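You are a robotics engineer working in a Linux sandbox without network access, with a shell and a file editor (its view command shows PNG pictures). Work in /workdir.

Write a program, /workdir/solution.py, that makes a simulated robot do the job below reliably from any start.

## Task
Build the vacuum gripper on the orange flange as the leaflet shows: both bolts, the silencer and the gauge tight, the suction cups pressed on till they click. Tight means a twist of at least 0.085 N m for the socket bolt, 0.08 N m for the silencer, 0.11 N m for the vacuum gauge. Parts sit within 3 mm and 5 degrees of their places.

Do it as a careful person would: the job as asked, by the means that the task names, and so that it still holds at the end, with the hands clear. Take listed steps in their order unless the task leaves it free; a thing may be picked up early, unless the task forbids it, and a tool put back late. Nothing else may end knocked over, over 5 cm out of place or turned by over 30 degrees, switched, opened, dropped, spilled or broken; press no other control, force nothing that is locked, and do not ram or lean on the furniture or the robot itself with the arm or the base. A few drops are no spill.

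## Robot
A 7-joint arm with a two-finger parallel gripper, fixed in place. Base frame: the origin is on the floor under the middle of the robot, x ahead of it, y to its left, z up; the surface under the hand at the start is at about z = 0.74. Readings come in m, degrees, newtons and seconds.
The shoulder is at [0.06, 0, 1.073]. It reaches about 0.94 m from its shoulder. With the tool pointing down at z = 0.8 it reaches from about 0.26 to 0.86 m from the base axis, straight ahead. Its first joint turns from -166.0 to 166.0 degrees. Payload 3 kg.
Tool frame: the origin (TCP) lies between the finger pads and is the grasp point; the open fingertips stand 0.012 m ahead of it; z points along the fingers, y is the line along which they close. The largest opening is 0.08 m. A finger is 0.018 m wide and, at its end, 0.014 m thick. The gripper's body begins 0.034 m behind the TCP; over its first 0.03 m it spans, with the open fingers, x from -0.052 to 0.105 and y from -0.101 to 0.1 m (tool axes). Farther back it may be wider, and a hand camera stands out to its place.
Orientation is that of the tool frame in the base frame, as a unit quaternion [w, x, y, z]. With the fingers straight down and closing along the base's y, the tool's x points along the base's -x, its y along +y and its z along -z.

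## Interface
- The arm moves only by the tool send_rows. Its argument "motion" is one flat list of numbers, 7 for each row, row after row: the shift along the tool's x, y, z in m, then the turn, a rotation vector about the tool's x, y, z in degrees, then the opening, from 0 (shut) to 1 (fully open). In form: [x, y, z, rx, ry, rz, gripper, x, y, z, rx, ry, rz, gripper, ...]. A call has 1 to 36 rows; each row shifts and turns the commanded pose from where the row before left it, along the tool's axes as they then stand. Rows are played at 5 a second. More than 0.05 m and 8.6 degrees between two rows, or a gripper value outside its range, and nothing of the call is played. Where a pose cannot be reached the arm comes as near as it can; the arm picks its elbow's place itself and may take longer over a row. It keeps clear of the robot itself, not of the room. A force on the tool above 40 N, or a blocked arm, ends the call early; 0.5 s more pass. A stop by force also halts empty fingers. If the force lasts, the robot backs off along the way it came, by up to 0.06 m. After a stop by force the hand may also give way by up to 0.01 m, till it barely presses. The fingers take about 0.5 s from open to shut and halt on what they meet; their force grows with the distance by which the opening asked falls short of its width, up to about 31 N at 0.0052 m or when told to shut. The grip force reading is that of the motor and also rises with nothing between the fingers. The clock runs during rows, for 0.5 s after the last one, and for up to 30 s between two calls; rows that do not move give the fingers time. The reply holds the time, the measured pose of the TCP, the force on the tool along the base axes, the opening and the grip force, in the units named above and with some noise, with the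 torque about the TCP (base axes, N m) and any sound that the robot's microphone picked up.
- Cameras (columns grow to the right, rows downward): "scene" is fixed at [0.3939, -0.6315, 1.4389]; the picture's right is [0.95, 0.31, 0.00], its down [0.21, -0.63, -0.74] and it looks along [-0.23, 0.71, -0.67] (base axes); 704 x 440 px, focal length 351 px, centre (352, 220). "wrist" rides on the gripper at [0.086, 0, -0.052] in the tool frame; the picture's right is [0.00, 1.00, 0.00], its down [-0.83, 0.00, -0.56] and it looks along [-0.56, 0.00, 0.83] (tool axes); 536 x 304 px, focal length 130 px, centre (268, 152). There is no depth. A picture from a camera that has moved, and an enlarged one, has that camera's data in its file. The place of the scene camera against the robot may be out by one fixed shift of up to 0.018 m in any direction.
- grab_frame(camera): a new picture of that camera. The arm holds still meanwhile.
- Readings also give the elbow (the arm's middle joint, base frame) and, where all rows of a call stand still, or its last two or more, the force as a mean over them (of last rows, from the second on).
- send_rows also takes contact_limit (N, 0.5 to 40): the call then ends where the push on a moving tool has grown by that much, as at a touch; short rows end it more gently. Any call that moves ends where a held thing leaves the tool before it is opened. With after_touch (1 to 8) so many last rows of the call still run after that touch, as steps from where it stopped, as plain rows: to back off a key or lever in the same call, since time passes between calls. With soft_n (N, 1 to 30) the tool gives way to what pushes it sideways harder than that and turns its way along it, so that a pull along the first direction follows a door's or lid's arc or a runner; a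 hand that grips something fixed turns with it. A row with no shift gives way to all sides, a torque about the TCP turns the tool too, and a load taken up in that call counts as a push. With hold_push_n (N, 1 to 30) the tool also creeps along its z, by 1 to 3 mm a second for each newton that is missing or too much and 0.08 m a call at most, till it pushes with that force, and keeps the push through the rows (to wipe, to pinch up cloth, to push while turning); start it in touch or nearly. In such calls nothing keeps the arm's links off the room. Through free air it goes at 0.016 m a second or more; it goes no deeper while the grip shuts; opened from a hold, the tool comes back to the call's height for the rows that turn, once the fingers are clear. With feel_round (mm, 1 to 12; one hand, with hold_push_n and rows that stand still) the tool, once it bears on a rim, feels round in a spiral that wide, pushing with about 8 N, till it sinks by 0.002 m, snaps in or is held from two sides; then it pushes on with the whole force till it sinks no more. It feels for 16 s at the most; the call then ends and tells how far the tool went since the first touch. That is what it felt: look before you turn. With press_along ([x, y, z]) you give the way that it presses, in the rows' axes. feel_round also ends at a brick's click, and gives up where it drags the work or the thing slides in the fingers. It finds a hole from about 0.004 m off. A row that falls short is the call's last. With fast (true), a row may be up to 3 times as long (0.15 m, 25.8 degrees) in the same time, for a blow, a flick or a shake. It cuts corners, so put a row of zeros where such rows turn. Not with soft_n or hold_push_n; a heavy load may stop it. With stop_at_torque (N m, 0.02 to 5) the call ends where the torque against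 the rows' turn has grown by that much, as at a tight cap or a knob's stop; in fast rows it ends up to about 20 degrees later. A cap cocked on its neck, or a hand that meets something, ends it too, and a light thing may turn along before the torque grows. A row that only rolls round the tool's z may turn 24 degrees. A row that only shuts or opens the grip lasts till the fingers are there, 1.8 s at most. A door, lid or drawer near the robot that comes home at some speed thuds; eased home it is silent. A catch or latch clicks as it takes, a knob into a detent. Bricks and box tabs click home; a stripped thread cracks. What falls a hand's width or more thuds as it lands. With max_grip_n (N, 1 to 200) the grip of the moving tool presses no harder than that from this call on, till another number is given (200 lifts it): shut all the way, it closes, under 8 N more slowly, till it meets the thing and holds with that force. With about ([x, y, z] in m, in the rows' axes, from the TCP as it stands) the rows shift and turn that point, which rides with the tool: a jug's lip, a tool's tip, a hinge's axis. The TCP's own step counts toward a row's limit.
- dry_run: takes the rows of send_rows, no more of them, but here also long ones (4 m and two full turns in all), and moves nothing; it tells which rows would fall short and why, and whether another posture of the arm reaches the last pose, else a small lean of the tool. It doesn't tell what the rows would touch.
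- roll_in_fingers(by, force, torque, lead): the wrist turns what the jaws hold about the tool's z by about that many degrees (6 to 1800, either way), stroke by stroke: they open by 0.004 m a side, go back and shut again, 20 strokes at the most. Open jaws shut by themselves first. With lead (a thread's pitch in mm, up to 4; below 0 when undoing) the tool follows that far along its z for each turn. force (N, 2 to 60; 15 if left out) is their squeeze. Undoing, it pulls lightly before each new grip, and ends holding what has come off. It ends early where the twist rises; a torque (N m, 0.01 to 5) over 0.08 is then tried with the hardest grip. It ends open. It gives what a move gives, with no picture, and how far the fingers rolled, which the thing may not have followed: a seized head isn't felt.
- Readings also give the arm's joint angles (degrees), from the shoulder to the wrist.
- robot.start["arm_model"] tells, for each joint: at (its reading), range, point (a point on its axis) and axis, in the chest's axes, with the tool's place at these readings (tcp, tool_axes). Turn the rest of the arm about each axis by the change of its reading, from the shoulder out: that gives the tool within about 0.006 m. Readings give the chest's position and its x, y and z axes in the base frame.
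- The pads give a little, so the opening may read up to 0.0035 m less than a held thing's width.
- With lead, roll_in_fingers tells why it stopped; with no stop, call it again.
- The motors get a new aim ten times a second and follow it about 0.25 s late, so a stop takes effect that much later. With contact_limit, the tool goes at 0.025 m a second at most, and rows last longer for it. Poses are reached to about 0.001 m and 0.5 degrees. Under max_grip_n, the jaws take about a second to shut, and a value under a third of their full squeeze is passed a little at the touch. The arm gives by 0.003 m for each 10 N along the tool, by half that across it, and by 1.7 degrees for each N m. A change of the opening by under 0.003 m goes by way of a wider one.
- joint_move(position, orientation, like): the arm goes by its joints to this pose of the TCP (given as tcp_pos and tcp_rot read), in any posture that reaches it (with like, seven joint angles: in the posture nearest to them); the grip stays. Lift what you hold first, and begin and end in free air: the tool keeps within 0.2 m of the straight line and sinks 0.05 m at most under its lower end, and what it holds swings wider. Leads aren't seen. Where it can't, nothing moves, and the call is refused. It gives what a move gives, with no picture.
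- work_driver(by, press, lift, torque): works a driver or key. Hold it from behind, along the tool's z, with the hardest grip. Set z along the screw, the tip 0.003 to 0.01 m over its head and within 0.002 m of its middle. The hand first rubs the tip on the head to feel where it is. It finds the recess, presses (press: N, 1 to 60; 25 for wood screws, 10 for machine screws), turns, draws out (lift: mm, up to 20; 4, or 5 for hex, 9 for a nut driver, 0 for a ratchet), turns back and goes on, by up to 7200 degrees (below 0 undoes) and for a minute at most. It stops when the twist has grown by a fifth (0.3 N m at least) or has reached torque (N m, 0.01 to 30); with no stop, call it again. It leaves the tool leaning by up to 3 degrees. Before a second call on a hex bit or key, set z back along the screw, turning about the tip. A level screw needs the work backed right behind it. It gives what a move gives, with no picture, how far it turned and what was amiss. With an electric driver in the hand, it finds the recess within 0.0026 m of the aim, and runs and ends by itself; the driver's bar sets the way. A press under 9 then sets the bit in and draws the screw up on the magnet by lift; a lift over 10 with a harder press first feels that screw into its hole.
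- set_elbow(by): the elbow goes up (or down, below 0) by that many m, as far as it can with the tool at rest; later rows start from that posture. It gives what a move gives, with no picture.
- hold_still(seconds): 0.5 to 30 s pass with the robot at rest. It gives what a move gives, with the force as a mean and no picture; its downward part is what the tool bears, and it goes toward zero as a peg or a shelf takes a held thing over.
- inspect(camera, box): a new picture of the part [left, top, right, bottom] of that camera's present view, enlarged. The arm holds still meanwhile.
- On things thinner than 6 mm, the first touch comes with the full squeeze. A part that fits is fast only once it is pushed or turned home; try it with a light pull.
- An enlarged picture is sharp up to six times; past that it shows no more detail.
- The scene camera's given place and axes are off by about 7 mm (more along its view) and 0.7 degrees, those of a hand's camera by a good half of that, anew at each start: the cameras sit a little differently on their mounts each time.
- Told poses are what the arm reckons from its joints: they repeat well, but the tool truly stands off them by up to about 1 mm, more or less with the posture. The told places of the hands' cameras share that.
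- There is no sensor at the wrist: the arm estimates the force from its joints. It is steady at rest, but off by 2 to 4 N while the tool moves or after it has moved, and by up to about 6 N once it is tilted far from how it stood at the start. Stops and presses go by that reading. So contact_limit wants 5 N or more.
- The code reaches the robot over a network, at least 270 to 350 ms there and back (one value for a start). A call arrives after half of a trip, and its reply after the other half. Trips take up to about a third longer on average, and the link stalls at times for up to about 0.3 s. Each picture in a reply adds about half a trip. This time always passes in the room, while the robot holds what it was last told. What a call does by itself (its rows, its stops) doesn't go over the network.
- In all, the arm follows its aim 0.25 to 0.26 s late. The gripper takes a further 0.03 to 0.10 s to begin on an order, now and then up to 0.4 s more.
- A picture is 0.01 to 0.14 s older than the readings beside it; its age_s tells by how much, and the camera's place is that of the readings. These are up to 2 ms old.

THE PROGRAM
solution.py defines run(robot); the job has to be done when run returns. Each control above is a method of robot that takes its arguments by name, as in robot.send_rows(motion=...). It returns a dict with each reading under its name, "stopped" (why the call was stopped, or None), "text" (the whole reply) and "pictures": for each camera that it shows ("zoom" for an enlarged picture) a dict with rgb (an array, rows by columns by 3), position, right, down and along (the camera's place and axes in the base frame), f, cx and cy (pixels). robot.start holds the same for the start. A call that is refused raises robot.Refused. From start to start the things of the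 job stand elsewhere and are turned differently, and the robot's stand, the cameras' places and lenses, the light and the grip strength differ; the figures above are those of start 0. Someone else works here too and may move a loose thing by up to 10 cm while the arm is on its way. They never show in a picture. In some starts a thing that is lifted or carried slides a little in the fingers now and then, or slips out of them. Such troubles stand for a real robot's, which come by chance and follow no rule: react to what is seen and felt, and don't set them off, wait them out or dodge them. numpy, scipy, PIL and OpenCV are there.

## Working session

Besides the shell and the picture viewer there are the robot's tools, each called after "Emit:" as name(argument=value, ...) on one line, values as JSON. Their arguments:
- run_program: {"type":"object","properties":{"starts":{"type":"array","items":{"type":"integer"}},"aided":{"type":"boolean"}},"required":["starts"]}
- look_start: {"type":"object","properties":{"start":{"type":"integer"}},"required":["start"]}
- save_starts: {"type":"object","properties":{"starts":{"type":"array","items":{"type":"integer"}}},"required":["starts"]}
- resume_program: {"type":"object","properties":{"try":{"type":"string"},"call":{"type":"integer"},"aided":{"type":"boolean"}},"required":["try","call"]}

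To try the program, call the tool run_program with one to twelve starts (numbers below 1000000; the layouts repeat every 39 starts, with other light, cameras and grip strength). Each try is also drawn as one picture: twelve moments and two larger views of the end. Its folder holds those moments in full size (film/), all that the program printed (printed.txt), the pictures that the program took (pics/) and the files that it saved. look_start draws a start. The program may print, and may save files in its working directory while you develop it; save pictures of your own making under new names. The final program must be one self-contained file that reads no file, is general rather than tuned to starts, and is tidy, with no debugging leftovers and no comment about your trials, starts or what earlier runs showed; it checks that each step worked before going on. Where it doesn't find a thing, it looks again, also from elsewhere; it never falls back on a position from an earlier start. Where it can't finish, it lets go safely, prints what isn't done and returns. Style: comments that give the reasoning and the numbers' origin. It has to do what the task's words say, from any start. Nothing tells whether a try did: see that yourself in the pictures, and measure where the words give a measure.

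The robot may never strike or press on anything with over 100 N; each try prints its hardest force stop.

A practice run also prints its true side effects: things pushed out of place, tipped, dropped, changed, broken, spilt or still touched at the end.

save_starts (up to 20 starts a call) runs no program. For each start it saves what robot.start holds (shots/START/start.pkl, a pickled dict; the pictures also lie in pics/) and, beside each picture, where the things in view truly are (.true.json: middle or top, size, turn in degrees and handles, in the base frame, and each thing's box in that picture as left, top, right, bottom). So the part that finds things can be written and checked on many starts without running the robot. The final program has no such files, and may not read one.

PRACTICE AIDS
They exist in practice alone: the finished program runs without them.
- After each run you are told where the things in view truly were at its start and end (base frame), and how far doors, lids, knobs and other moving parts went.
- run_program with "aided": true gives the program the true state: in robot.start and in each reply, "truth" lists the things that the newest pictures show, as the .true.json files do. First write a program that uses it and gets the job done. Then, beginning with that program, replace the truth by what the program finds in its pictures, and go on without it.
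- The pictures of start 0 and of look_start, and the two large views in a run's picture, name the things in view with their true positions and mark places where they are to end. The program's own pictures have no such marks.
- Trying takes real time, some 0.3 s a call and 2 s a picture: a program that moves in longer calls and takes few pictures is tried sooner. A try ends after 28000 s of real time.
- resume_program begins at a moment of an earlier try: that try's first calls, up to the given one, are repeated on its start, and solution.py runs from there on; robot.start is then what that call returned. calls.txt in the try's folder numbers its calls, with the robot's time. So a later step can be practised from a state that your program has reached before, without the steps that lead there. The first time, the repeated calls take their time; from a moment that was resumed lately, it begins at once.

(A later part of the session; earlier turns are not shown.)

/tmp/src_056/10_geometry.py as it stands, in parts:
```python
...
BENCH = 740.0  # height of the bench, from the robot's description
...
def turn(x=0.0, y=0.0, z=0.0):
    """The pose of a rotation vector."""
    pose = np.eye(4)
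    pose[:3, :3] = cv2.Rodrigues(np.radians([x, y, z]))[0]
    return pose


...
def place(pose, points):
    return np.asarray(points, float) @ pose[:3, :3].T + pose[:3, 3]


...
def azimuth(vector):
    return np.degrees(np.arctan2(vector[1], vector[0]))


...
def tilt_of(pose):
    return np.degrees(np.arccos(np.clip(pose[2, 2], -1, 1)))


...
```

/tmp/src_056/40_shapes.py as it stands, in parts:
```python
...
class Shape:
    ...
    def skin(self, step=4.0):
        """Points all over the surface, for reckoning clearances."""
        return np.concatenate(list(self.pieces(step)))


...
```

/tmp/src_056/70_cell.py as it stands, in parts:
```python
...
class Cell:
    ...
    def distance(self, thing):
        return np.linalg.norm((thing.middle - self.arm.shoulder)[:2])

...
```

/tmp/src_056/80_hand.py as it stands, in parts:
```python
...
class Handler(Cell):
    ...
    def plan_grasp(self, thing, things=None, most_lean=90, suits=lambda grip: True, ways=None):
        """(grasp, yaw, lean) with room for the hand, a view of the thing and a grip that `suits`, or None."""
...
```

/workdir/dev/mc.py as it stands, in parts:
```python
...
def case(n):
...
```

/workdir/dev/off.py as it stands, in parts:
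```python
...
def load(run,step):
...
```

View /tmp/a.png

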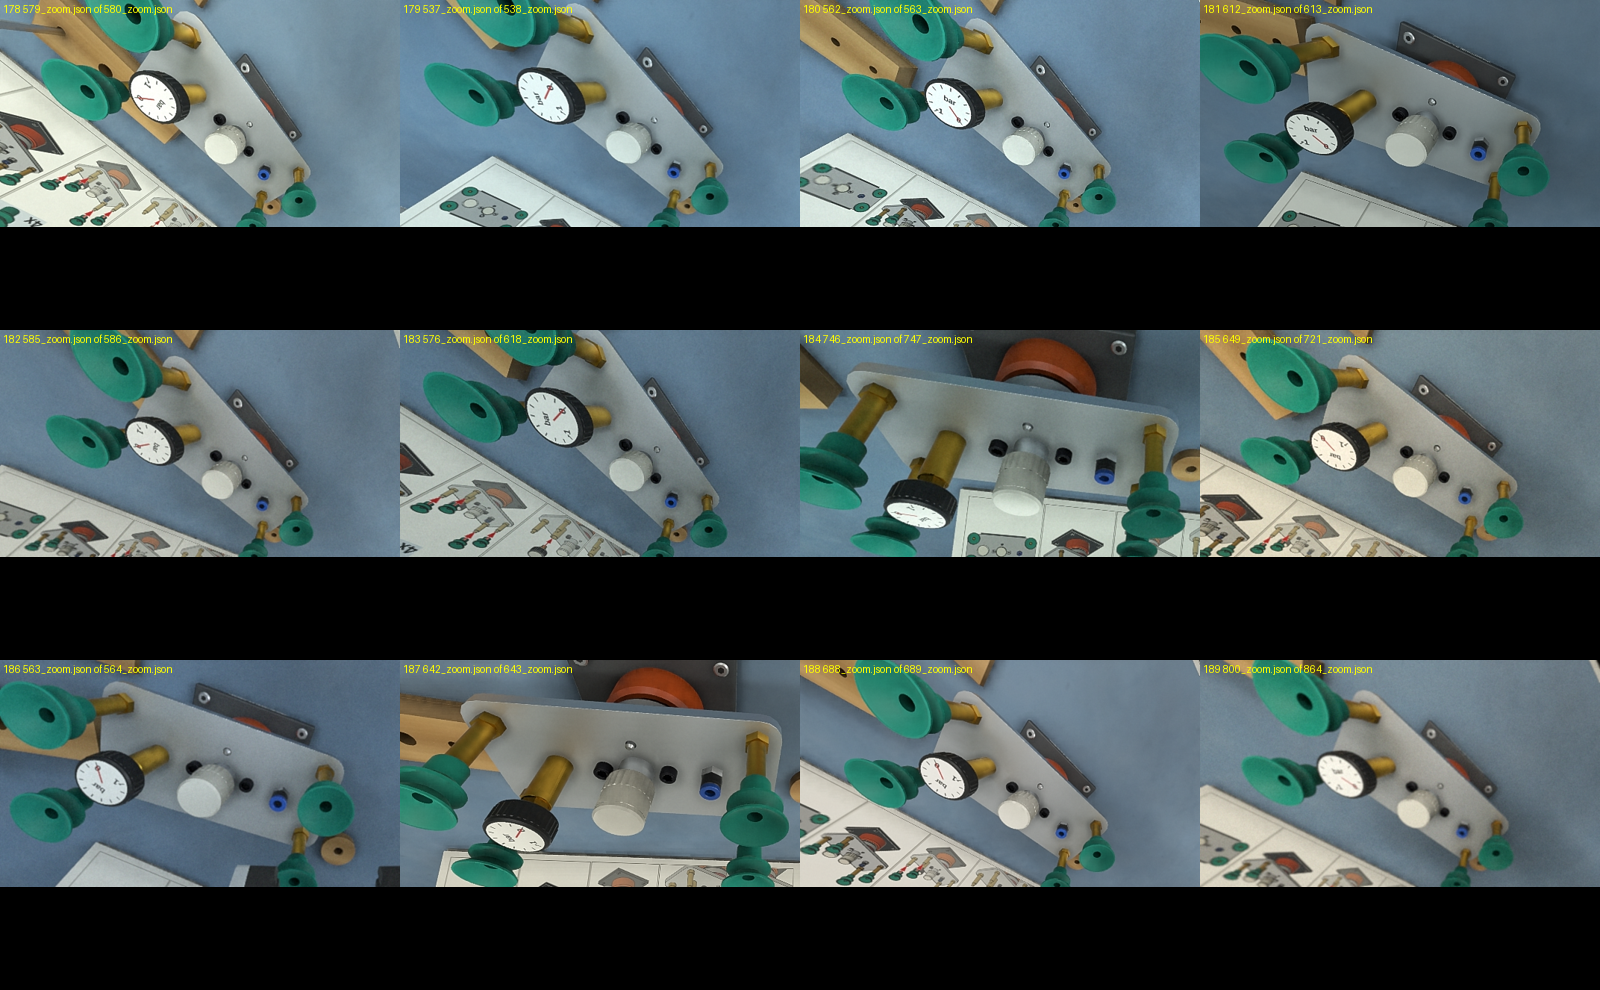

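```bash
cd /workdir; cat dev/sim.py; cat src/20_arm.py
```

```text
exec(open('/workdir/dev/off.py').read())
def fake(c):
    """Replace motion by pose bookkeeping."""
    trail=[]; nm=lambda t:t.kind.name.split()[-1][:4]
    def pick(thing,plan):
        g,yaw,lean=plan; tool=g.tool(thing.pose,yaw,lean); c.arm.opening=c.arm.width=g.opening
        c.route(c.arm.aim,backed(tool,60))
        c.held,c.grip,c.grasp,c.lean=thing,invert(tool)@thing.pose,g,lean; c.first_grip=c.grip
        c.arm.aim=c.arm.pose=raised(tool,35); c.arm.opening=c.arm.width=g.width
        trail.append(f"{nm(thing)}"+(f"^{tilt_of(thing.pose):.0f}" if tilt_of(thing.pose)>5 else '')+(f"/{lean}" if lean else '')+'R'*g.rough)
    def put_down():
        opening=max(c.grasp.opening,GRASPS[c.held.kind].opening); tool=c.plan_parking(opening); c.route(c.arm.aim,raised(tool,35))
        t=c.held; p=tool@c.grip; c.held=None; c.arm.aim=c.arm.pose=raised(tool,50)
        tl=tilt_of(p); rest=min(t.kind.rests,key=lambda r:abs(tilt_of(r)-tl)+(100 if 20<tl<160 and not lies(r) else 0))
        t.pose=shift(*place(p,t.kind.middle)[:2],BENCH)@turn(z=azimuth(p[:,2])-90)@rest
        trail.append(f'>{tl:.0f}')
    def slide(thing,plan,step):
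        for t in [thing]+c.loose(block_kind)*(thing.kind is key_kind): t.pose=shift(*step)@t.pose
        trail.append(f'SLIDE {nm(thing)} {np.linalg.norm(step):.0f}/{plan[2]}')
    def insert(base,seat,entry,yaw,force):
        tool=holding(c.grip,base.pose@seat,yaw); c.route(c.arm.aim,raised(tool,entry+55)); c.arm.aim=c.arm.pose=tool
    def let_go(opening=None):
        t=c.held; t.pose=c.arm.pose@c.grip; c.held=None; return t
    def withdraw(by): c.arm.aim=c.arm.pose=raised(c.arm.aim,by)
    def tighten(x,y):
        c.take_key(); head=shift(x,y,BOLT_RESTING+BOLT.length)
        assert c.plan_placing(c.held,c.grip,raised(c.plate.pose@head,5),ALL_ROUND)
    def screw(kind,x,y,entry,resting,*a,**k): c.mount(kind,c.plate,shift(x,y,resting),entry)
    c.pick,c.put_down,c.slide,c.insert,c.let_go,c.withdraw,c.tighten_bolt,c.screw_on=pick,put_down,slide,insert,let_go,withdraw,tighten,screw
    c.confirm=c.check_grip=lambda *a:None
    return trail
def whole(c,first=2):
    trail=fake(c); t0=time.time()
    for name,step,given in list(c.steps())[first:]:
        try: step(*given)
        except Trouble as e: trail.append(f'FAIL {name}: {e}'); break
    return ' '.join(trail)+f' {time.time()-t0:.0f}s'
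if __name__=='__main__':
    for run in sys.argv[1:]: print(run,whole(load(run,2)),flush=True)
# ---------------------------------------------------------------- the arm

class Arm:
    """Moves in base coordinates, on top of the robot's relative rows."""

    def __init__(self, robot):
        self.robot = robot
        start = robot.start
        model = start["arm_model"]
        chest = 1000 * np.array(start["chest position"])
        self.rest = np.array(model["at"])
        self.limits = np.array(model["range"])
        self.axes = np.array(model["axis"])
        self.pivots = 1000 * np.array(model["point"]) + chest
        self.rest_tool = shift(*(1000 * np.array(model["tcp"]) + chest))
        self.rest_tool[:3, :3] = np.array(model["tool_axes"]).T
        self.shoulder = self.pivots[0]
        self.sounds, self.cut = [], 0.0
        self.note(start)
        self.aim = self.pose.copy()  # the commanded pose, from which the next row counts
        self.opening = 80.0

    def note(self, reply):
        """Take over the readings of a reply."""
        self.reply = reply
        w, x, y, z = reply["tcp_rot"]
        self.pose = shift(*(1000 * np.array(reply["tcp_pos"])))
        self.pose[:3, :3] = Rotation.from_quat([x, y, z, w]).as_matrix()
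        self.width = 1000 * reply["width"]
        self.force = np.array(reply.get("mean force", reply["wrist_force"]))
        self.sounds += [str(reply["heard"])] if "heard" in reply else []
        # The wrist turns from -209 to 119 degrees; paths cut the circle in the gap between.
        # With the elbow swung aside the gap lies elsewhere, so the cut keeps clear of the present pose.
        now = wrap(self.wrist_turn(self.pose), reply["joint angles"][6] - 180)
        self.cut = np.clip(-225, now - 350, now - 10)
        return reply

    def call(self, name, **given):
        return self.note(getattr(self.robot, name)(**given))

    # -- kinematics, for planning only

    def forward(self, angles):
        """The tool's pose, and the joints' pivots and axes, at these joint angles."""
        chain, pivots, axes = np.eye(4), [], []
        for axis, pivot, by in zip(self.axes, self.pivots, angles - self.rest):
            pivots.append(place(chain, pivot))
            axes.append(chain[:3, :3] @ axis)
            joint = turn(*(axis * by))
            joint[:3, 3] = pivot - joint[:3, :3] @ pivot
            chain = chain @ joint
        return chain @ self.rest_tool, np.array(pivots), np.array(axes)

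    def bearing(self, tool):
        """The direction in which a pose lies from the shoulder."""
        return azimuth(tool[:3, 3] - self.shoulder)

    def swung(self, tool, bearing):
        """The same pose, swung round the shoulder to this bearing."""
        return shift(*self.shoulder) @ turn(z=bearing - self.bearing(tool)) @ shift(*-self.shoulder) @ tool

    def wrist_turn(self, tool):
        """About what the last joint reads at this pose."""
        return wrap(self.bearing(tool) + 180 - yaw_of(tool), self.cut)

    def posture(self, tool):
        """Joint angles and pivots for a pose with the elbow up, or None if it is out of easy reach."""
        angles = np.array([self.bearing(tool), 25, 0, 100, 0, 60, self.wrist_turn(tool)])
        # The third joint swings the elbow aside, which it does only as far as it must.
        damping = np.diag([25.0, 25, 4000, 25, 200, 25, 25])
        for _ in range(30):
            now, pivots, axes = self.forward(angles)
            miss = np.r_[tool[:3, 3] - now[:3, 3], 300 * np.radians(rotation_of(tool @ invert(now)))]
            if np.linalg.norm(miss) < 0.5:
                break
            effect = np.c_[np.cross(axes, now[:3, 3] - pivots), 300 * axes]
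            step = np.linalg.solve(effect @ effect.T + damping, effect @ miss)
            angles += np.degrees(step) * min(1.0, 0.5 / np.abs(step).max())
        else:
            return None
        inside = (angles > self.limits[:, 0] + 5).all() and (angles < self.limits[:, 1] - 5).all()
        # The arm is straight when its elbow reads 27 degrees. A forearm rolled far may flip a wrist bent little.
        easy = angles[3] > 38 and abs(angles[4]) < (68 if angles[5] > 45 else 55)
        return (angles, pivots) if inside and easy else None

    # -- moving

    def between(self, start, goal, steps):
        """Poses along a straight line; the hand turns the way round that its wrist allows."""
        yaws = yaw_of(start), yaw_of(goal)
        swing = wrap(self.bearing(goal) - self.bearing(start))
        spin = swing - self.wrist_turn(goal) + self.wrist_turn(start)
        first, last = (turn(z=-yaw) @ shift(*-pose[:3, 3]) @ pose for yaw, pose in zip(yaws, (start, goal)))
        tip = rotation_of(invert(first) @ last)
        count = steps(np.linalg.norm(goal[:3, 3] - start[:3, 3]), abs(spin) + np.linalg.norm(tip))
        return [shift(*(start[:3, 3] + part * (goal[:3, 3] - start[:3, 3]))) @ turn(z=yaws[0] + part * spin)
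                @ first @ turn(*(part * tip)) for part in np.arange(1, count + 1) / count]

    def rows(self, poses):
        """The robot's rows for going through these poses."""
        steps = [invert(before) @ pose for before, pose in zip([self.aim, *poses], poses)]
        return np.ravel([[*step[:3, 3] / 1000, *rotation_of(step), self.opening / 80] for step in steps]).tolist()

    def meets_itself(self, *poses):
        """Whether the robot's own body is in the way through these poses; nothing moves."""
        return "robot's body" in self.robot.dry_run(motion=self.rows(poses))["text"]

    def play(self, poses, **options):
        """Send poses as rows. Returns why the robot stopped, or None."""
        for begin in range(0, len(poses), 36):
            batch = poses[begin:begin + 36]
            motion, self.aim = self.rows(batch), batch[-1]
            reply = self.call("send_rows", motion=motion, **options)
            if reply["stopped"] or "out of reach" in reply["text"]:
                self.aim = self.pose.copy()
                return reply["stopped"] or "it is out of reach"
        return None

    def leave_to(self, name, **given):
        """Call a control that moves the hand by itself, and take over where it ends."""
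        reply = self.call(name, **given)
        self.aim = self.pose.copy()
        return reply

    def line(self, goal, speed, start=None):
        """Rows to the goal at `speed` mm a second; the robot plays five a second, of 8.6 degrees at most."""
        return self.between(self.aim if start is None else start, goal,
                            lambda far, angle: max(1, int(np.ceil(max(5 * far / speed, angle / 8.0)))))

    def go(self, *goals, speed=150.0):
        """Move through free air; a miss of over 6 mm, where 1 is usual, means that something is amiss."""
        poses = []
        for goal in goals:
            poses += self.line(goal, speed, poses[-1] if poses else None)
        stopped = self.play(poses)
        if not stopped and not self.arrived():
            self.call("hold_still", seconds=0.5)
            if not self.arrived() and np.linalg.norm(self.force) < 9:
                # Nothing is in the way, so the robot's aim has drifted from the one kept here.
                self.aim = self.pose.copy()
                stopped = self.play(self.line(goals[-1], 30))
        if stopped or not self.arrived(6.0):
            self.aim = self.pose.copy()
            raise Trouble(f"the arm did not get where it was sent ({stopped or 'it fell short'})")

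    def lag(self):
        """How far the hand stands sideways from its aim."""
        return (self.aim - self.pose)[:3, 3] * [1, 1, 0]

    def home_in(self, goal, back, point=(0, 0, 0), within=0.35):
        """Come in, against the direction `back`, so that `point` of the tool really stands where the goal has it.

        Friction leaves the joints up to 2 mm off their aim, and tiny moves stick. The miss stays
        the same during a descent, so it is read off and the descent is repeated with it allowed for.
        """
        bias = self.lag()
        for attempt in range(5):
            self.go(shift(*bias) @ goal, speed=20)
            miss = place(self.pose, point) - place(goal, point)
            if (np.hypot(*miss[:2]) < within + 0.08 * attempt and abs(miss[2]) < 1.0) or attempt == 4:
                return
            bias -= miss
            self.go(shift(*(bias + 7 * back)) @ goal, speed=35)

    def lower(self, goal, force, speed=12.0):
        """Go straight down to the goal's height, or until something pushes back with `force`."""
        self.play(self.line(raised(self.aim, goal[2, 3] - self.aim[2, 3]), speed), contact_limit=force)

    def arrived(self, within=2.5):
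        """Whether the hand is at its aim; a degree counts as 2.7 mm, which it makes at the wrist."""
        far, angle = gap(self.pose, self.aim)
        return far < within and angle < within / 2.7

    def jaws(self, opening, force=None):
        """Set the fingers; an opening of 0 grips with `force` newtons."""
        self.opening = float(np.clip(opening, 0, 80))
        self.play([self.aim] * 2, **({"max_grip_n": force} if force else {}))
```

```bash
cd /workdir; cat > dev/mcv.py <<'E'
exec(open('/workdir/dev/mc.py').read().split("if __name__=='__main__':\n  for")[0])
from PIL import Image, ImageDraw
ns=list(map(int,sys.argv[2:])); o=Image.new('RGB',(500*len(ns),500),'white'); D=ImageDraw.Draw(o)
for k,n in enumerate(ns):
    run,kind,step,c,t,rest,xy,gp=case(n)
    R=turn(z=-azimuth(t.middle-c.arm.shoulder)+90)
    def px(p):
        q=place(R,p-t.middle); return np.c_[k*500+250+q[:,0],250-q[:,1]]
    for th in c.things:
        for (u,v),z in zip(px(th.skin),th.skin[:,2]):
            if k*500<=u<k*500+500: D.point((u,v),fill='red' if th is t else (0,int(np.clip((z-BENCH)*2,0,200)),0) if not th.mounted else (0,0,int(np.clip((z-BENCH)*2,0,255))))
    D.text((k*500+5,5),f'{n} {kind.name} out {c.distance(t):.0f} tilt {tilt_of(t.pose):.0f} free plan: {bool(c.plan_grasp(t,[x for x in c.things if x.kind is leaflet_kind]))} bare {bool(c.plan_grasp(t,[]))}',fill='black')
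o.save('/tmp/a.png')
E
python3 dev/mcv.py 0 4 35 51 62
```

```text
(no output)
```

View /tmp/a.png

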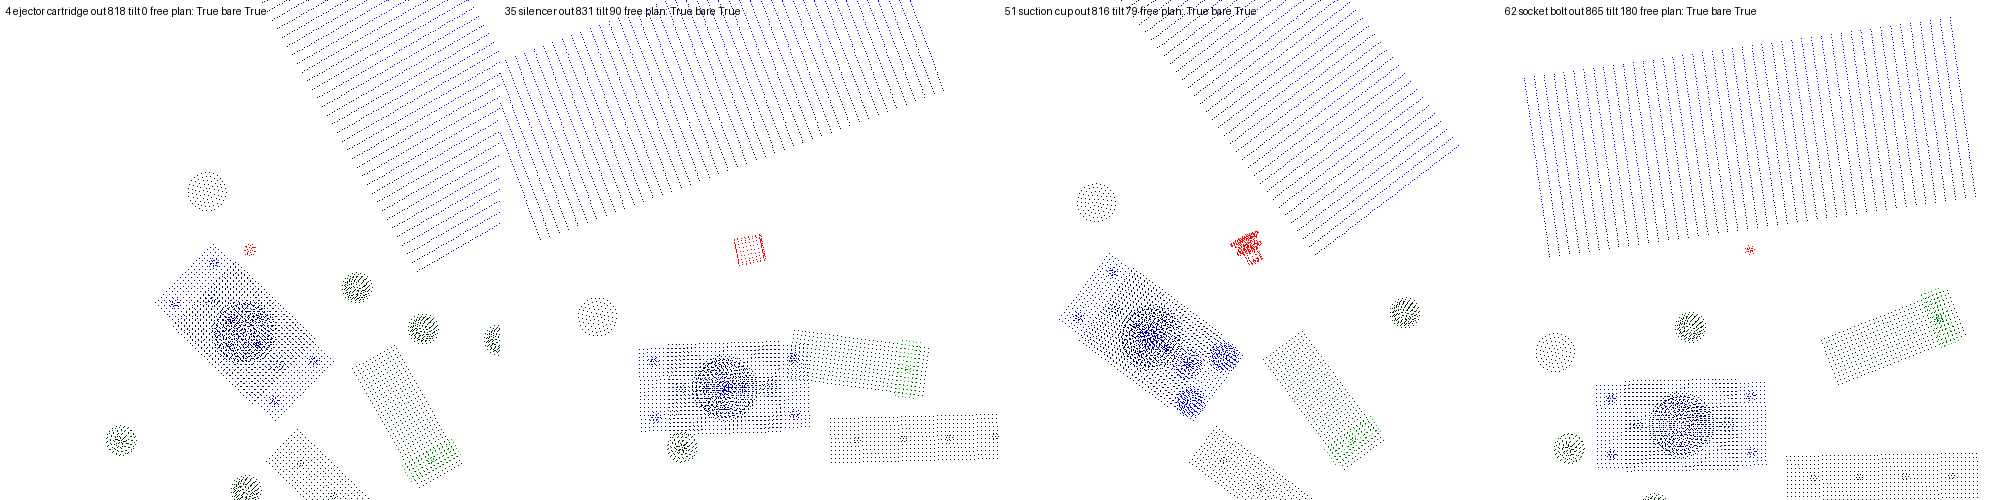

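Emit:
run_program(starts=[190,191,192,193,194,195,196,197,198,199,200,201])

```text
start 190: the program ran to its end; ended at 1248 s after 548 calls; force stops 0; side effects: none; picture: runs/059_start190/film.png
truly, at the start (base frame, m): adapter disc middle [0.282, 0.411, 0.747], turned -139.0 degrees; gripper plate middle [0.383, 0.703, 0.764], turned 86.0 degrees; ejector cartridge middle [0.476, 0.184, 0.758], turned -115.0 degrees; silencer middle [0.3, 0.158, 0.753], turned 173.0 degrees; vacuum gauge middle [0.571, 0.333, 0.753], turned -153.0 degrees; suction cup middle [0.277, 0.302, 0.753], turned 166.0 degrees; suction cup middle [0.563, 0.542, 0.753], turned -136.0 degrees; suction cup middle [0.352, 0.535, 0.753], turned 80.0 degrees; suction cup middle [0.548, 0.419, 0.753], turned 107.0 degrees; hex key middle [0.451, 0.227, 0.793], turned -94.0 degrees; peg board middle [0.38, 0.265, 0.747], turned -90.0 degrees; gauge stand middle [0.51, 0.59, 0.745], turned -90.0 degrees; drilled block middle [0.455, 0.277, 0.751], turned -94.0 degrees
truly, at the end (base frame, m): gripper plate middle [0.435, 0.465, 0.827], turned -90.0 degrees; socket bolt middle [0.435, 0.446, 0.801], turned 87.0 degrees; socket bolt middle [0.435, 0.484, 0.801], turned -110.0 degrees; silencer middle [0.435, 0.465, 0.837], turned -168.0 degrees; vacuum gauge middle [0.435, 0.42, 0.85], turned -141.0 degrees; suction cup middle [0.407, 0.535, 0.857], turned -161.0 degrees; suction cup middle [0.463, 0.535, 0.857], turned -104.0 degrees; suction cup middle [0.407, 0.395, 0.857], turned -31.0 degrees; suction cup middle [0.463, 0.395, 0.857], turned 71.0 degrees; gauge stand middle [0.51, 0.59, 0.745], turned -90.0 degrees; hex key middle [0.45, 0.228, 0.793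], turned -95.0 degrees; drilled block middle [0.455, 0.277, 0.751], turned -95.0 degrees; peg board middle [0.38, 0.265, 0.747], turned -90.0 degrees; leaflet middle [0.759, 0.487, 0.873], turned -99.0 degrees
the adapter disc: the adapter disc has been moved
The gripper is built.

start 191: the program ran to its end; ended at 1631 s after 807 calls; force stops 0; side effects: none; picture: runs/059_start191/film.png
truly, at the start (base frame, m): adapter disc middle [0.561, 0.431, 0.747], turned 73.0 degrees; gripper plate middle [0.405, 0.552, 0.764], turned 150.0 degrees; ejector cartridge middle [0.833, 0.158, 0.758], turned -51.0 degrees; silencer middle [0.719, 0.186, 0.753], turned -141.0 degrees; vacuum gauge middle [0.546, 0.583, 0.753], turned 46.0 degrees; suction cup middle [0.691, 0.576, 0.753], turned 101.0 degrees; suction cup middle [0.579, 0.3, 0.753], turned 30.0 degrees; suction cup middle [0.712, 0.512, 0.753], turned -136.0 degrees; suction cup middle [0.662, 0.28, 0.753], turned 121.0 degrees
truly, at the end (base frame, m): gripper plate middle [0.651, 0.46, 0.827], turned -45.0 degrees; socket bolt middle [0.637, 0.473, 0.801], turned -12.0 degrees; silencer middle [0.651, 0.46, 0.837], turned -152.0 degrees; vacuum gauge middle [0.682, 0.428, 0.85], turned 76.0 degrees; suction cup middle [0.581, 0.49, 0.857], turned -73.0 degrees; suction cup middle [0.72, 0.43, 0.857], turned 29.0 degrees; suction cup middle [0.68, 0.391, 0.857], turned -179.0 degrees; suction cup middle [0.621, 0.529, 0.857], turned 98.0 degrees; hex key middle [0.856, 0.328, 0.793], turned -30.0 degrees; gauge stand middle [0.615, 0.601, 0.745], turned -45.0 degrees; drilled block middle [0.813, 0.348, 0.751], turned -22.0 degrees; peg board middle [0.752, 0.277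, 0.747], turned -49.0 degrees; leaflet middle [0.819, 0.741, 0.873], turned -59.0 degrees
The gripper is built.

start 192: the program ran to its end; ended at 1071 s after 475 calls; force stops 0; side effects: none; picture: runs/059_start192/film.png
truly, at the start (base frame, m): adapter disc middle [0.305, 0.382, 0.747], turned 56.0 degrees; gripper plate middle [0.202, 0.609, 0.764], turned -3.0 degrees; ejector cartridge middle [0.565, 0.538, 0.758], turned 146.0 degrees; socket bolt middle [0.385, 0.69, 0.756], turned -66.0 degrees; socket bolt middle [0.511, 0.623, 0.756], turned -6.0 degrees; silencer middle [0.395, 0.386, 0.753], turned -117.0 degrees; vacuum gauge middle [0.437, 0.546, 0.753], turned -153.0 degrees; suction cup middle [0.609, 0.499, 0.753], turned -160.0 degrees; suction cup middle [0.428, 0.269, 0.753], turned 115.0 degrees; suction cup middle [0.665, 0.413, 0.753], turned -39.0 degrees; suction cup middle [0.548, 0.267, 0.761], turned -168.0 degrees; hex key middle [0.6, 0.339, 0.793], turned -57.0 degrees; peg board middle [0.52, 0.281, 0.747], turned -48.0 degrees; drilled block middle [0.572, 0.381, 0.751], turned -57.0 degrees
truly, at the end (base frame, m): gripper plate middle [0.439, 0.46, 0.827], turned -45.0 degrees; socket bolt middle [0.425, 0.473, 0.801], turned 146.0 degrees; socket bolt middle [0.452, 0.446, 0.801], turned -19.0 degrees; silencer middle [0.439, 0.46, 0.837], turned -81.0 degrees; vacuum gauge middle [0.47, 0.428, 0.85], turned 162.0 degrees; suction cup middle [0.508, 0.43, 0.857], turned 159.0 degrees; suction cup middle [0.468, 0.391, 0.857], turned 120.0 degrees; suction cup middle [0.409, 0.529, 0.857], turned -23.0 degrees; suction cup middle [0.369, 0.49, 0.857], turned -127.0 degrees; gauge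 stand middle [0.403, 0.601, 0.745], turned -45.0 degrees; hex key middle [0.598, 0.338, 0.793], turned -57.0 degrees; drilled block middle [0.572, 0.38, 0.751], turned -57.0 degrees; peg board middle [0.518, 0.282, 0.747], turned -48.0 degrees; leaflet middle [0.603, 0.747, 0.873], turned -52.0 degrees
The gripper is built.

start 193: the program ran to its end; ended at 1219 s after 503 calls; force stops 0; side effects: none; picture: runs/059_start193/film.png
truly, at the start (base frame, m): adapter disc middle [0.308, 0.632, 0.747], turned -42.0 degrees; gripper plate middle [0.358, 0.768, 0.764], turned 162.0 degrees; ejector cartridge middle [0.494, 0.63, 0.758], turned -93.0 degrees; silencer middle [0.66, 0.579, 0.753], turned -175.0 degrees; vacuum gauge middle [0.575, 0.65, 0.753], turned 55.0 degrees; suction cup middle [0.404, 0.627, 0.753], turned 165.0 degrees; suction cup middle [0.551, 0.598, 0.753], turned 160.0 degrees; suction cup middle [0.395, 0.525, 0.753], turned -44.0 degrees; suction cup middle [0.636, 0.195, 0.753], turned -57.0 degrees
truly, at the end (base frame, m): gripper plate middle [0.509, 0.531, 0.827], turned -46.0 degrees; socket bolt middle [0.523, 0.517, 0.801], turned -9.0 degrees; socket bolt middle [0.496, 0.544, 0.801], turned -10.0 degrees; silencer middle [0.509, 0.531, 0.837], turned 41.0 degrees; vacuum gauge middle [0.541, 0.498, 0.85], turned -76.0 degrees; suction cup middle [0.538, 0.461, 0.857], turned -97.0 degrees; suction cup middle [0.48, 0.6, 0.857], turned 138.0 degrees; suction cup middle [0.578, 0.5, 0.857], turned 109.0 degrees; suction cup middle [0.44, 0.561, 0.857], turned -17.0 degrees; gauge stand middle [0.474, 0.672, 0.745], turned -45.0 degrees; drilled block middle [0.668, 0.471, 0.751], turned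 -52.0 degrees; leaflet middle [0.63, 0.833, 0.873], turned -41.0 degrees; peg board middle [0.612, 0.35, 0.747], turned -45.0 degrees
The gripper is built.

start 194: the program ran to its end; ended at 1453 s after 698 calls; force stops 0; side effects: none; picture: runs/059_start194/film.png
truly, at the start (base frame, m): adapter disc middle [0.343, 0.435, 0.747], turned -128.0 degrees; gripper plate middle [0.447, 0.593, 0.764], turned 176.0 degrees; ejector cartridge middle [0.326, 0.227, 0.758], turned -113.0 degrees; socket bolt middle [0.371, -0.037, 0.756], turned 159.0 degrees; silencer middle [0.442, 0.47, 0.753], turned -26.0 degrees; vacuum gauge middle [0.651, 0.337, 0.753], turned 47.0 degrees; suction cup middle [0.329, 0.324, 0.753], turned 96.0 degrees; suction cup middle [0.677, 0.101, 0.753], turned 115.0 degrees; suction cup middle [0.323, 0.071, 0.753], turned -44.0 degrees; suction cup middle [0.392, 0.248, 0.753], turned 147.0 degrees
truly, at the end (base frame, m): gripper plate middle [0.485, 0.315, 0.827], turned -90.0 degrees; socket bolt middle [0.485, 0.334, 0.801], turned 21.0 degrees; silencer middle [0.485, 0.315, 0.837], turned -25.0 degrees; vacuum gauge middle [0.485, 0.27, 0.85], turned -44.0 degrees; suction cup middle [0.457, 0.245, 0.857], turned 66.0 degrees; suction cup middle [0.514, 0.385, 0.857], turned 140.0 degrees; suction cup middle [0.458, 0.385, 0.857], turned -12.0 degrees; suction cup middle [0.513, 0.245, 0.857], turned 5.0 degrees; gauge stand middle [0.56, 0.44, 0.745], turned -90.0 degrees; hex key middle [0.528, 0.107, 0.793], turned -89.0 degrees; drilled block middle [0.529, 0.157, 0.751], turned -89.0 degrees; leaflet middle [0.794, 0.385, 0.873], turned -87.0 degrees; peg board middle [0.43, 0.115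, 0.747], turned -90.0 degrees
the vacuum gauge: the vacuum gauge has been moved
The gripper is built.

start 195: the program ran to its end; ended at 1115 s after 500 calls; force stops 0; side effects: none; picture: runs/059_start195/film.png
truly, at the start (base frame, m): adapter disc middle [0.29, 0.414, 0.747], turned 4.0 degrees; gripper plate middle [0.203, 0.615, 0.764], turned -175.0 degrees; ejector cartridge middle [0.406, 0.361, 0.758], turned 82.0 degrees; silencer middle [0.651, 0.285, 0.753], turned -34.0 degrees; vacuum gauge middle [0.484, 0.599, 0.753], turned -88.0 degrees; suction cup middle [0.587, 0.46, 0.753], turned -172.0 degrees; suction cup middle [0.373, 0.295, 0.753], turned 32.0 degrees; suction cup middle [0.534, 0.501, 0.753], turned 110.0 degrees; suction cup middle [0.675, 0.241, 0.753], turned -49.0 degrees; hex key middle [0.618, 0.332, 0.793], turned -41.0 degrees; peg board middle [0.541, 0.279, 0.747], turned -45.0 degrees; drilled block middle [0.58, 0.365, 0.751], turned -41.0 degrees
truly, at the end (base frame, m): gripper plate middle [0.439, 0.46, 0.827], turned -45.0 degrees; socket bolt middle [0.452, 0.446, 0.801], turned 30.0 degrees; socket bolt middle [0.425, 0.473, 0.801], turned -139.0 degrees; silencer middle [0.439, 0.46, 0.837], turned 31.0 degrees; vacuum gauge middle [0.471, 0.428, 0.85], turned -63.0 degrees; suction cup middle [0.409, 0.529, 0.857], turned -133.0 degrees; suction cup middle [0.468, 0.39, 0.857], turned 36.0 degrees; suction cup middle [0.508, 0.43, 0.857], turned -77.0 degrees; suction cup middle [0.369, 0.489, 0.857], turned -21.0 degrees; gauge stand middle [0.403, 0.601, 0.745], turned -45.0 degrees; hex key middle [0.618, 0.332, 0.793], turned -43.0 degrees; drilled block middle [0.58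, 0.365, 0.751], turned -42.0 degrees; peg board middle [0.541, 0.279, 0.747], turned -45.0 degrees; leaflet middle [0.645, 0.67, 0.873], turned -47.0 degrees
The gripper is built.

start 196: the program ran to its end; ended at 1196 s after 532 calls; force stops 0; side effects: none; picture: runs/059_start196/film.png
truly, at the start (base frame, m): adapter disc middle [0.331, 0.398, 0.747], turned 37.0 degrees; gripper plate middle [0.39, 0.548, 0.764], turned -36.0 degrees; ejector cartridge middle [0.506, 0.261, 0.758], turned 67.0 degrees; silencer middle [0.786, 0.369, 0.753], turned 15.0 degrees; vacuum gauge middle [0.407, 0.367, 0.753], turned 16.0 degrees; suction cup middle [0.548, 0.518, 0.753], turned 158.0 degrees; suction cup middle [0.789, 0.141, 0.753], turned 26.0 degrees; suction cup middle [0.604, 0.415, 0.761], turned -96.0 degrees; suction cup middle [0.567, 0.321, 0.761], turned -62.0 degrees
truly, at the end (base frame, m): gripper plate middle [0.545, 0.424, 0.827], turned -45.0 degrees; socket bolt middle [0.531, 0.438, 0.801], turned -170.0 degrees; socket bolt middle [0.558, 0.411, 0.801], turned -152.0 degrees; silencer middle [0.545, 0.424, 0.837], turned -157.0 degrees; vacuum gauge middle [0.576, 0.392, 0.85], turned 49.0 degrees; suction cup middle [0.574, 0.355, 0.857], turned 141.0 degrees; suction cup middle [0.476, 0.454, 0.857], turned 65.0 degrees; suction cup middle [0.515, 0.494, 0.857], turned -74.0 degrees; suction cup middle [0.614, 0.394, 0.857], turned 30.0 degrees; gauge stand middle [0.509, 0.566, 0.745], turned -45.0 degrees; leaflet middle [0.681, 0.642, 0.873], turned -33.0 degrees; peg board middle [0.634, 0.269, 0.747], turned -48.0 degrees; hex key middle [0.748, 0.285, 0.793], turned -40.0 degrees; drilled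 block middle [0.712, 0.319, 0.751], turned -40.0 degrees
The gripper is built.

start 197: the program ran to its end; ended at 1287 s after 569 calls; force stops 0; side effects: none; picture: runs/059_start197/film.png
truly, at the start (base frame, m): adapter disc middle [0.267, 0.447, 0.747], turned -93.0 degrees; gripper plate middle [0.248, 0.691, 0.764], turned 177.0 degrees; ejector cartridge middle [0.423, 0.36, 0.758], turned -41.0 degrees; socket bolt middle [0.537, 0.179, 0.756], turned -173.0 degrees; silencer middle [0.522, 0.436, 0.753], turned -1.0 degrees; vacuum gauge middle [0.342, 0.377, 0.753], turned -174.0 degrees; suction cup middle [0.428, 0.26, 0.753], turned -163.0 degrees; suction cup middle [0.512, 0.614, 0.753], turned -127.0 degrees; suction cup middle [0.688, 0.23, 0.753], turned 51.0 degrees; suction cup middle [0.481, 0.393, 0.753], turned 135.0 degrees
truly, at the end (base frame, m): gripper plate middle [0.438, 0.46, 0.827], turned -45.0 degrees; socket bolt middle [0.452, 0.446, 0.801], turned 170.0 degrees; socket bolt middle [0.425, 0.473, 0.801], turned 55.0 degrees; silencer middle [0.438, 0.46, 0.837], turned -54.0 degrees; vacuum gauge middle [0.47, 0.428, 0.85], turned -138.0 degrees; suction cup middle [0.468, 0.391, 0.857], turned -148.0 degrees; suction cup middle [0.508, 0.43, 0.857], turned -180.0 degrees; suction cup middle [0.369, 0.49, 0.857], turned 91.0 degrees; suction cup middle [0.409, 0.529, 0.857], turned 71.0 degrees; gauge stand middle [0.403, 0.601, 0.745], turned -45.0 degrees; drilled block middle [0.613, 0.373, 0.751], turned -38.0 degrees; hex key middle [0.653, 0.34, 0.793], turned -39.0 degrees; peg board middle [0.541, 0.279, 0.747], turned -45.0 degrees; leaflet middle [0.616, 0.73, 0.873], turned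 -46.0 degrees
tightening bolt 1: the hex key is not in the fingers as it should be
The gripper is built.

start 198: the program ran to its end; ended at 1266 s after 591 calls; force stops 0; side effects: none; picture: runs/059_start198/film.png
truly, at the start (base frame, m): adapter disc middle [0.59, -0.509, 0.747], turned 46.0 degrees; gripper plate middle [0.62, -0.235, 0.764], turned -140.0 degrees; ejector cartridge middle [0.403, -0.5, 0.758], turned 121.0 degrees; socket bolt middle [0.396, -0.3, 0.756], turned -57.0 degrees; silencer middle [0.343, -0.576, 0.753], turned 80.0 degrees; vacuum gauge middle [0.303, -0.411, 0.753], turned 5.0 degrees; suction cup middle [0.694, -0.462, 0.753], turned 179.0 degrees; suction cup middle [0.513, -0.492, 0.753], turned -145.0 degrees; suction cup middle [0.183, -0.49, 0.753], turned 142.0 degrees; suction cup middle [0.405, -0.368, 0.753], turned -28.0 degrees; peg board middle [0.315, -0.506, 0.747], turned -135.0 degrees
truly, at the end (base frame, m): gripper plate middle [0.495, -0.403, 0.827], turned -136.0 degrees; socket bolt middle [0.482, -0.416, 0.801], turned -61.0 degrees; socket bolt middle [0.508, -0.39, 0.801], turned 119.0 degrees; silencer middle [0.495, -0.403, 0.837], turned 104.0 degrees; vacuum gauge middle [0.463, -0.434, 0.85], turned 55.0 degrees; suction cup middle [0.526, -0.334, 0.857], turned -150.0 degrees; suction cup middle [0.464, -0.472, 0.857], turned 42.0 degrees; suction cup middle [0.565, -0.375, 0.857], turned -172.0 degrees; suction cup middle [0.425, -0.431, 0.857], turned -16.0 degrees; gauge stand middle [0.666, -0.401, 0.745], turned -149.0 degrees; peg board middle [0.315, -0.506, 0.747], turned -135.0 degrees; leaflet middle [0.782, -0.572, 0.873], turned -135.0 degrees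; drilled block middle [0.42, -0.614, 0.751], turned -135.0 degrees; hex key middle [0.384, -0.652, 0.793], turned -135.0 degrees
The gripper is built.

start 199: the program ran to its end; ended at 1490 s after 673 calls; force stops 0; side effects: none; picture: runs/059_start199/film.png
truly, at the start (base frame, m): adapter disc middle [0.455, 0.428, 0.747], turned 157.0 degrees; gripper plate middle [0.285, 0.752, 0.764], turned 119.0 degrees; ejector cartridge middle [0.462, 0.598, 0.758], turned 83.0 degrees; silencer middle [0.591, 0.506, 0.753], turned 27.0 degrees; vacuum gauge middle [0.386, 0.625, 0.753], turned 18.0 degrees; suction cup middle [0.55, 0.608, 0.753], turned -124.0 degrees; suction cup middle [0.813, 0.327, 0.753], turned -172.0 degrees; suction cup middle [0.617, 0.561, 0.753], turned 128.0 degrees; suction cup middle [0.555, 0.266, 0.753], turned 91.0 degrees; peg board middle [0.612, 0.35, 0.747], turned -45.0 degrees; gauge stand middle [0.474, 0.672, 0.745], turned -45.0 degrees; hex key middle [0.758, 0.482, 0.793], turned -28.0 degrees
truly, at the end (base frame, m): gripper plate middle [0.509, 0.53, 0.827], turned -45.0 degrees; silencer middle [0.509, 0.53, 0.837], turned -32.0 degrees; vacuum gauge middle [0.541, 0.498, 0.85], turned 35.0 degrees; suction cup middle [0.539, 0.461, 0.857], turned 175.0 degrees; suction cup middle [0.48, 0.599, 0.857], turned 39.0 degrees; suction cup middle [0.44, 0.56, 0.857], turned 3.0 degrees; suction cup middle [0.579, 0.5, 0.857], turned 63.0 degrees; hex key middle [0.754, 0.483, 0.793], turned -29.0 degrees; leaflet middle [0.762, 0.694, 0.873], turned -43.0 degrees; gauge stand middle [0.474, 0.672, 0.745], turned -45.0 degrees; drilled block middle [0.712, 0.505, 0.751], turned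 -27.0 degrees; peg board middle [0.612, 0.35, 0.747], turned -45.0 degrees
The gripper is built.

start 200: the program ran to its end; ended at 1251 s after 572 calls; force stops 0; side effects: none; picture: runs/059_start200/film.png
truly, at the start (base frame, m): adapter disc middle [0.001, 0.597, 0.747], turned 80.0 degrees; gripper plate middle [-0.115, 0.601, 0.764], turned 86.0 degrees; ejector cartridge middle [0.223, 0.662, 0.758], turned -48.0 degrees; silencer middle [0.174, 0.566, 0.753], turned -3.0 degrees; vacuum gauge middle [0.032, 0.765, 0.753], turned 114.0 degrees; suction cup middle [0.182, 0.667, 0.761], turned 176.0 degrees; suction cup middle [0.027, 0.654, 0.753], turned -77.0 degrees; suction cup middle [0.088, 0.722, 0.753], turned -155.0 degrees; suction cup middle [0.144, 0.5, 0.753], turned -46.0 degrees; gauge stand middle [0.01, 0.71, 0.745], turned 0.0 degrees; peg board middle [0.335, 0.58, 0.747], turned 0.0 degrees
truly, at the end (base frame, m): gripper plate middle [0.135, 0.635, 0.827], turned 0.0 degrees; socket bolt middle [0.116, 0.635, 0.801], turned 11.0 degrees; socket bolt middle [0.154, 0.635, 0.801], turned -119.0 degrees; silencer middle [0.135, 0.635, 0.837], turned 37.0 degrees; vacuum gauge middle [0.18, 0.635, 0.85], turned 147.0 degrees; suction cup middle [0.065, 0.663, 0.857], turned 41.0 degrees; suction cup middle [0.065, 0.607, 0.857], turned -179.0 degrees; suction cup middle [0.205, 0.663, 0.857], turned -179.0 degrees; suction cup middle [0.205, 0.607, 0.857], turned -47.0 degrees; gauge stand middle [0.01, 0.71, 0.745], turned 0.0 degrees; hex key middle [0.372, 0.679, 0.793], turned -35.0 degrees; peg board middle [0.335, 0.58, 0.747], turned 0.0 degrees; leaflet middle [0.091, 0.928, 0.873],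 turned 4.0 degrees; drilled block middle [0.332, 0.707, 0.751], turned -34.0 degrees
The gripper is built.

start 201: the program ran to its end; ended at 1129 s after 510 calls; force stops 0; side effects: none; picture: runs/059_start201/film.png
truly, at the start (base frame, m): adapter disc middle [0.568, 0.145, 0.747], turned 28.0 degrees; gripper plate middle [0.689, 0.176, 0.764], turned -76.0 degrees; ejector cartridge middle [0.668, -0.108, 0.758], turned 64.0 degrees; silencer middle [0.571, -0.192, 0.753], turned -150.0 degrees; vacuum gauge middle [0.583, 0.019, 0.753], turned -7.0 degrees; suction cup middle [0.649, -0.023, 0.753], turned 9.0 degrees; suction cup middle [0.851, -0.122, 0.753], turned 0.0 degrees; suction cup middle [0.663, -0.392, 0.753], turned -84.0 degrees; suction cup middle [0.711, -0.417, 0.753], turned -84.0 degrees
truly, at the end (base frame, m): gripper plate middle [0.735, -0.035, 0.827], turned -90.0 degrees; socket bolt middle [0.735, -0.016, 0.801], turned -127.0 degrees; silencer middle [0.735, -0.035, 0.837], turned -130.0 degrees; vacuum gauge middle [0.735, -0.08, 0.85], turned -14.0 degrees; suction cup middle [0.707, -0.105, 0.857], turned 21.0 degrees; suction cup middle [0.763, -0.105, 0.857], turned -135.0 degrees; suction cup middle [0.707, 0.035, 0.857], turned 136.0 degrees; suction cup middle [0.763, 0.035, 0.857], turned -43.0 degrees; gauge stand middle [0.81, 0.09, 0.745], turned -90.0 degrees; peg board middle [0.655, -0.242, 0.747], turned -94.0 degrees; leaflet middle [1.019, -0.088, 0.873], turned -100.0 degrees; hex key middle [0.777, -0.307, 0.793], turned -84.0 degrees; drilled block middle [0.775, -0.259, 0.751], turned -86.0 degrees
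The gripper is built.
```

```bash
cd /workdir; grep -i "gauge stand" runs/040_start120/log.txt | head -2; grep -v send_rows runs/059_start197/calls.txt | grep -v inspect | head -40; tail -3 runs/059_start197/calls.txt
```

```text
     gauge stand [ 666. -400.  745.] tilt 0 1.25
     gauge stand [ 665. -400.  745.] tilt 0 1.10
1 0.2 s grab_frame
38 64.0 s grab_frame
65 104.5 s grab_frame
79 122.4 s grab_frame
85 139.2 s grab_frame
95 153.7 s grab_frame
101 168.2 s grab_frame
130 214.0 s grab_frame
148 238.0 s hold_still
163 259.0 s grab_frame
191 297.2 s grab_frame
201 310.8 s hold_still
225 344.9 s grab_frame
247 424.4 s work_driver
254 482.9 s work_driver
259 511.5 s work_driver
266 534.4 s work_driver
278 604.0 s work_driver
283 674.0 s work_driver
288 726.0 s work_driver
295 743.3 s work_driver
314 772.5 s grab_frame
342 811.3 s hold_still
343 811.7 s grab_frame
377 919.2 s roll_in_fingers
387 970.7 s roll_in_fingers
404 994.4 s grab_frame
437 1105.6 s roll_in_fingers
454 1132.0 s grab_frame
486 1174.3 s grab_frame
516 1214.8 s grab_frame
542 1251.2 s hold_still
544 1252.6 s grab_frame
567 1284.3 s inspect
568 1284.9 s inspect
569 1286.6 s send_rows
```

View /workdir/runs/059_start197/film.png

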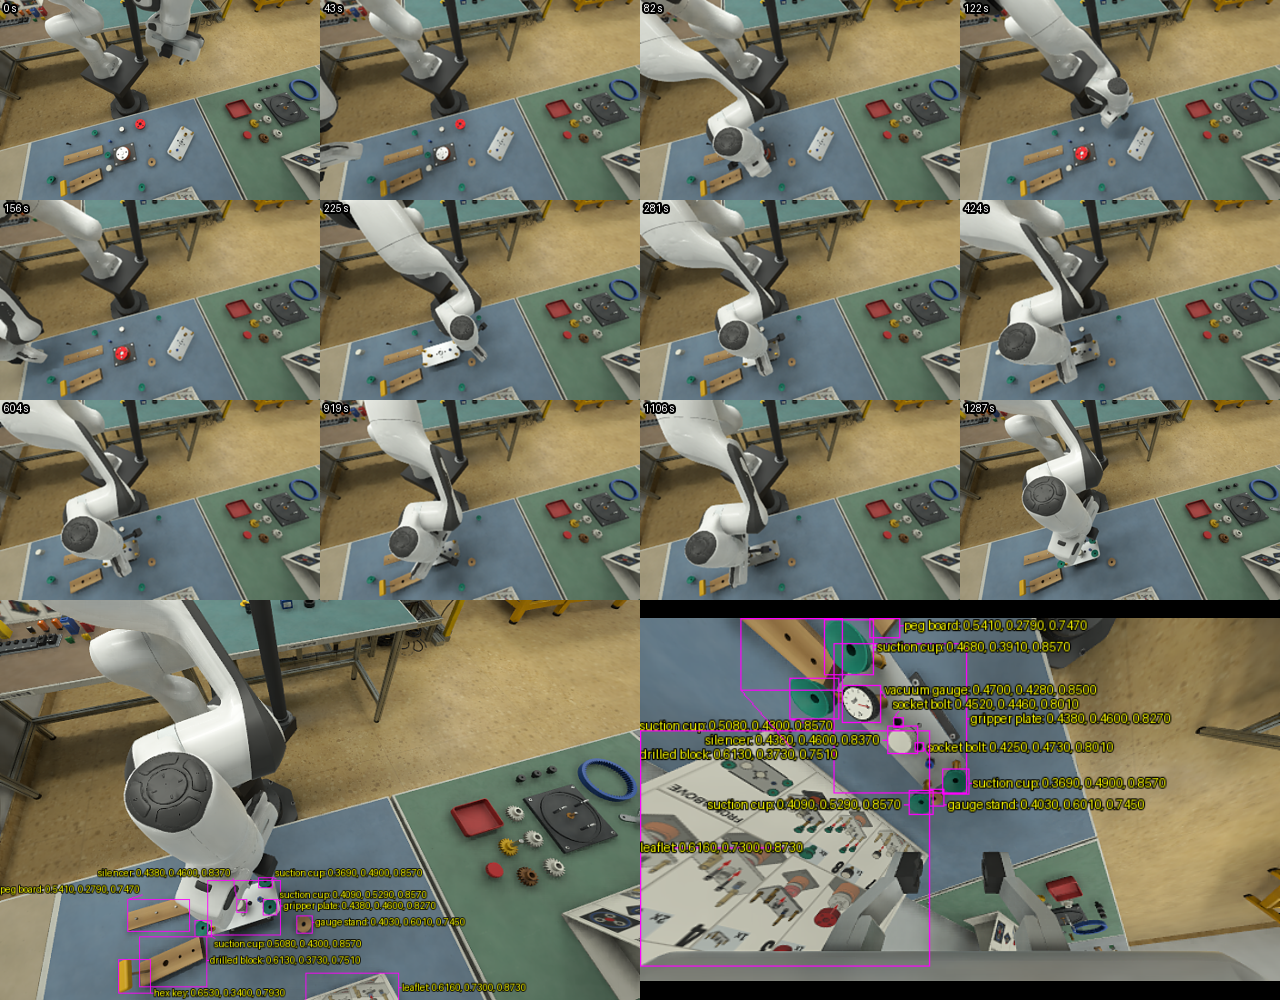

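```bash
cd /workdir; sed -n 186,232p runs/059_start197/calls.txt | tr '\n' ';'; python3 - <<'E'
from PIL import Image, ImageDraw
import glob,json,numpy as np
d='runs/059_start197/pics'
fs=sorted(glob.glob(d+'/*.png'),key=lambda f:int(f.split('/')[-1].split('_')[0]))
sel=[]
for f in fs:
    n=int(f.split('/')[-1].split('_')[0])
    j=json.load(open(f[:-4]+'.json'))
    if 190<=n<=260 and np.linalg.norm(np.array(j['position'])[:2]-[.653,.34])<.13 and j['position'][2]<1.0: sel.append((f,j))
print([(f.split('/')[-1],np.round(j['position'],3).tolist()) for f,j in sel])
o=Image.new('RGB',(400*4,240*4))
for k,(f,j) in enumerate(sel[:16]):
    im=Image.open(f); im.thumbnail((400,240)); o.paste(im,((k%4)*400,(k//4)*240)); ImageDraw.Draw(o).text(((k%4)*400+3,(k//4)*240+3),f.split('/')[-1],fill='red')
o.save('/tmp/a.png')
E
```

```text
186 289.8 s send_rows;187 292.0 s send_rows;188 292.3 s inspect;189 293.1 s inspect;190 296.9 s send_rows;191 297.2 s grab_frame;192 297.8 s inspect;193 299.9 s send_rows;194 300.3 s inspect;195 302.5 s send_rows;196 303.6 s send_rows;197 304.9 s send_rows;198 305.2 s inspect;199 306.9 s send_rows;200 308.8 s send_rows;201 310.8 s hold_still;202 311.8 s send_rows;203 313.5 s send_rows;204 317.6 s send_rows;205 318.0 s inspect;206 318.6 s inspect;207 319.1 s inspect;208 319.6 s inspect;209 321.9 s send_rows;210 322.2 s inspect;211 322.7 s inspect;212 323.2 s inspect;213 323.7 s inspect;214 325.9 s send_rows;215 326.3 s inspect;216 326.8 s inspect;217 327.3 s inspect;218 327.8 s inspect;219 330.5 s send_rows;220 330.9 s inspect;221 331.4 s inspect;222 332.0 s inspect;223 332.6 s inspect;224 344.5 s send_rows;225 344.9 s grab_frame;226 345.4 s inspect;227 347.6 s send_rows;228 348.0 s inspect;229 350.3 s send_rows;230 350.6 s inspect;231 352.3 s send_rows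;232 354.1 s send_rows;[('222_wrist.png', [0.599, 0.275, 0.945]), ('223_zoom.png', [0.599, 0.275, 0.945]), ('225_zoom.png', [0.6, 0.276, 0.909]), ('229_zoom.png', [0.601, 0.276, 0.886]), ('258_wrist.png', [0.598, 0.276, 0.943]), ('259_zoom.png', [0.598, 0.276, 0.944])]
```

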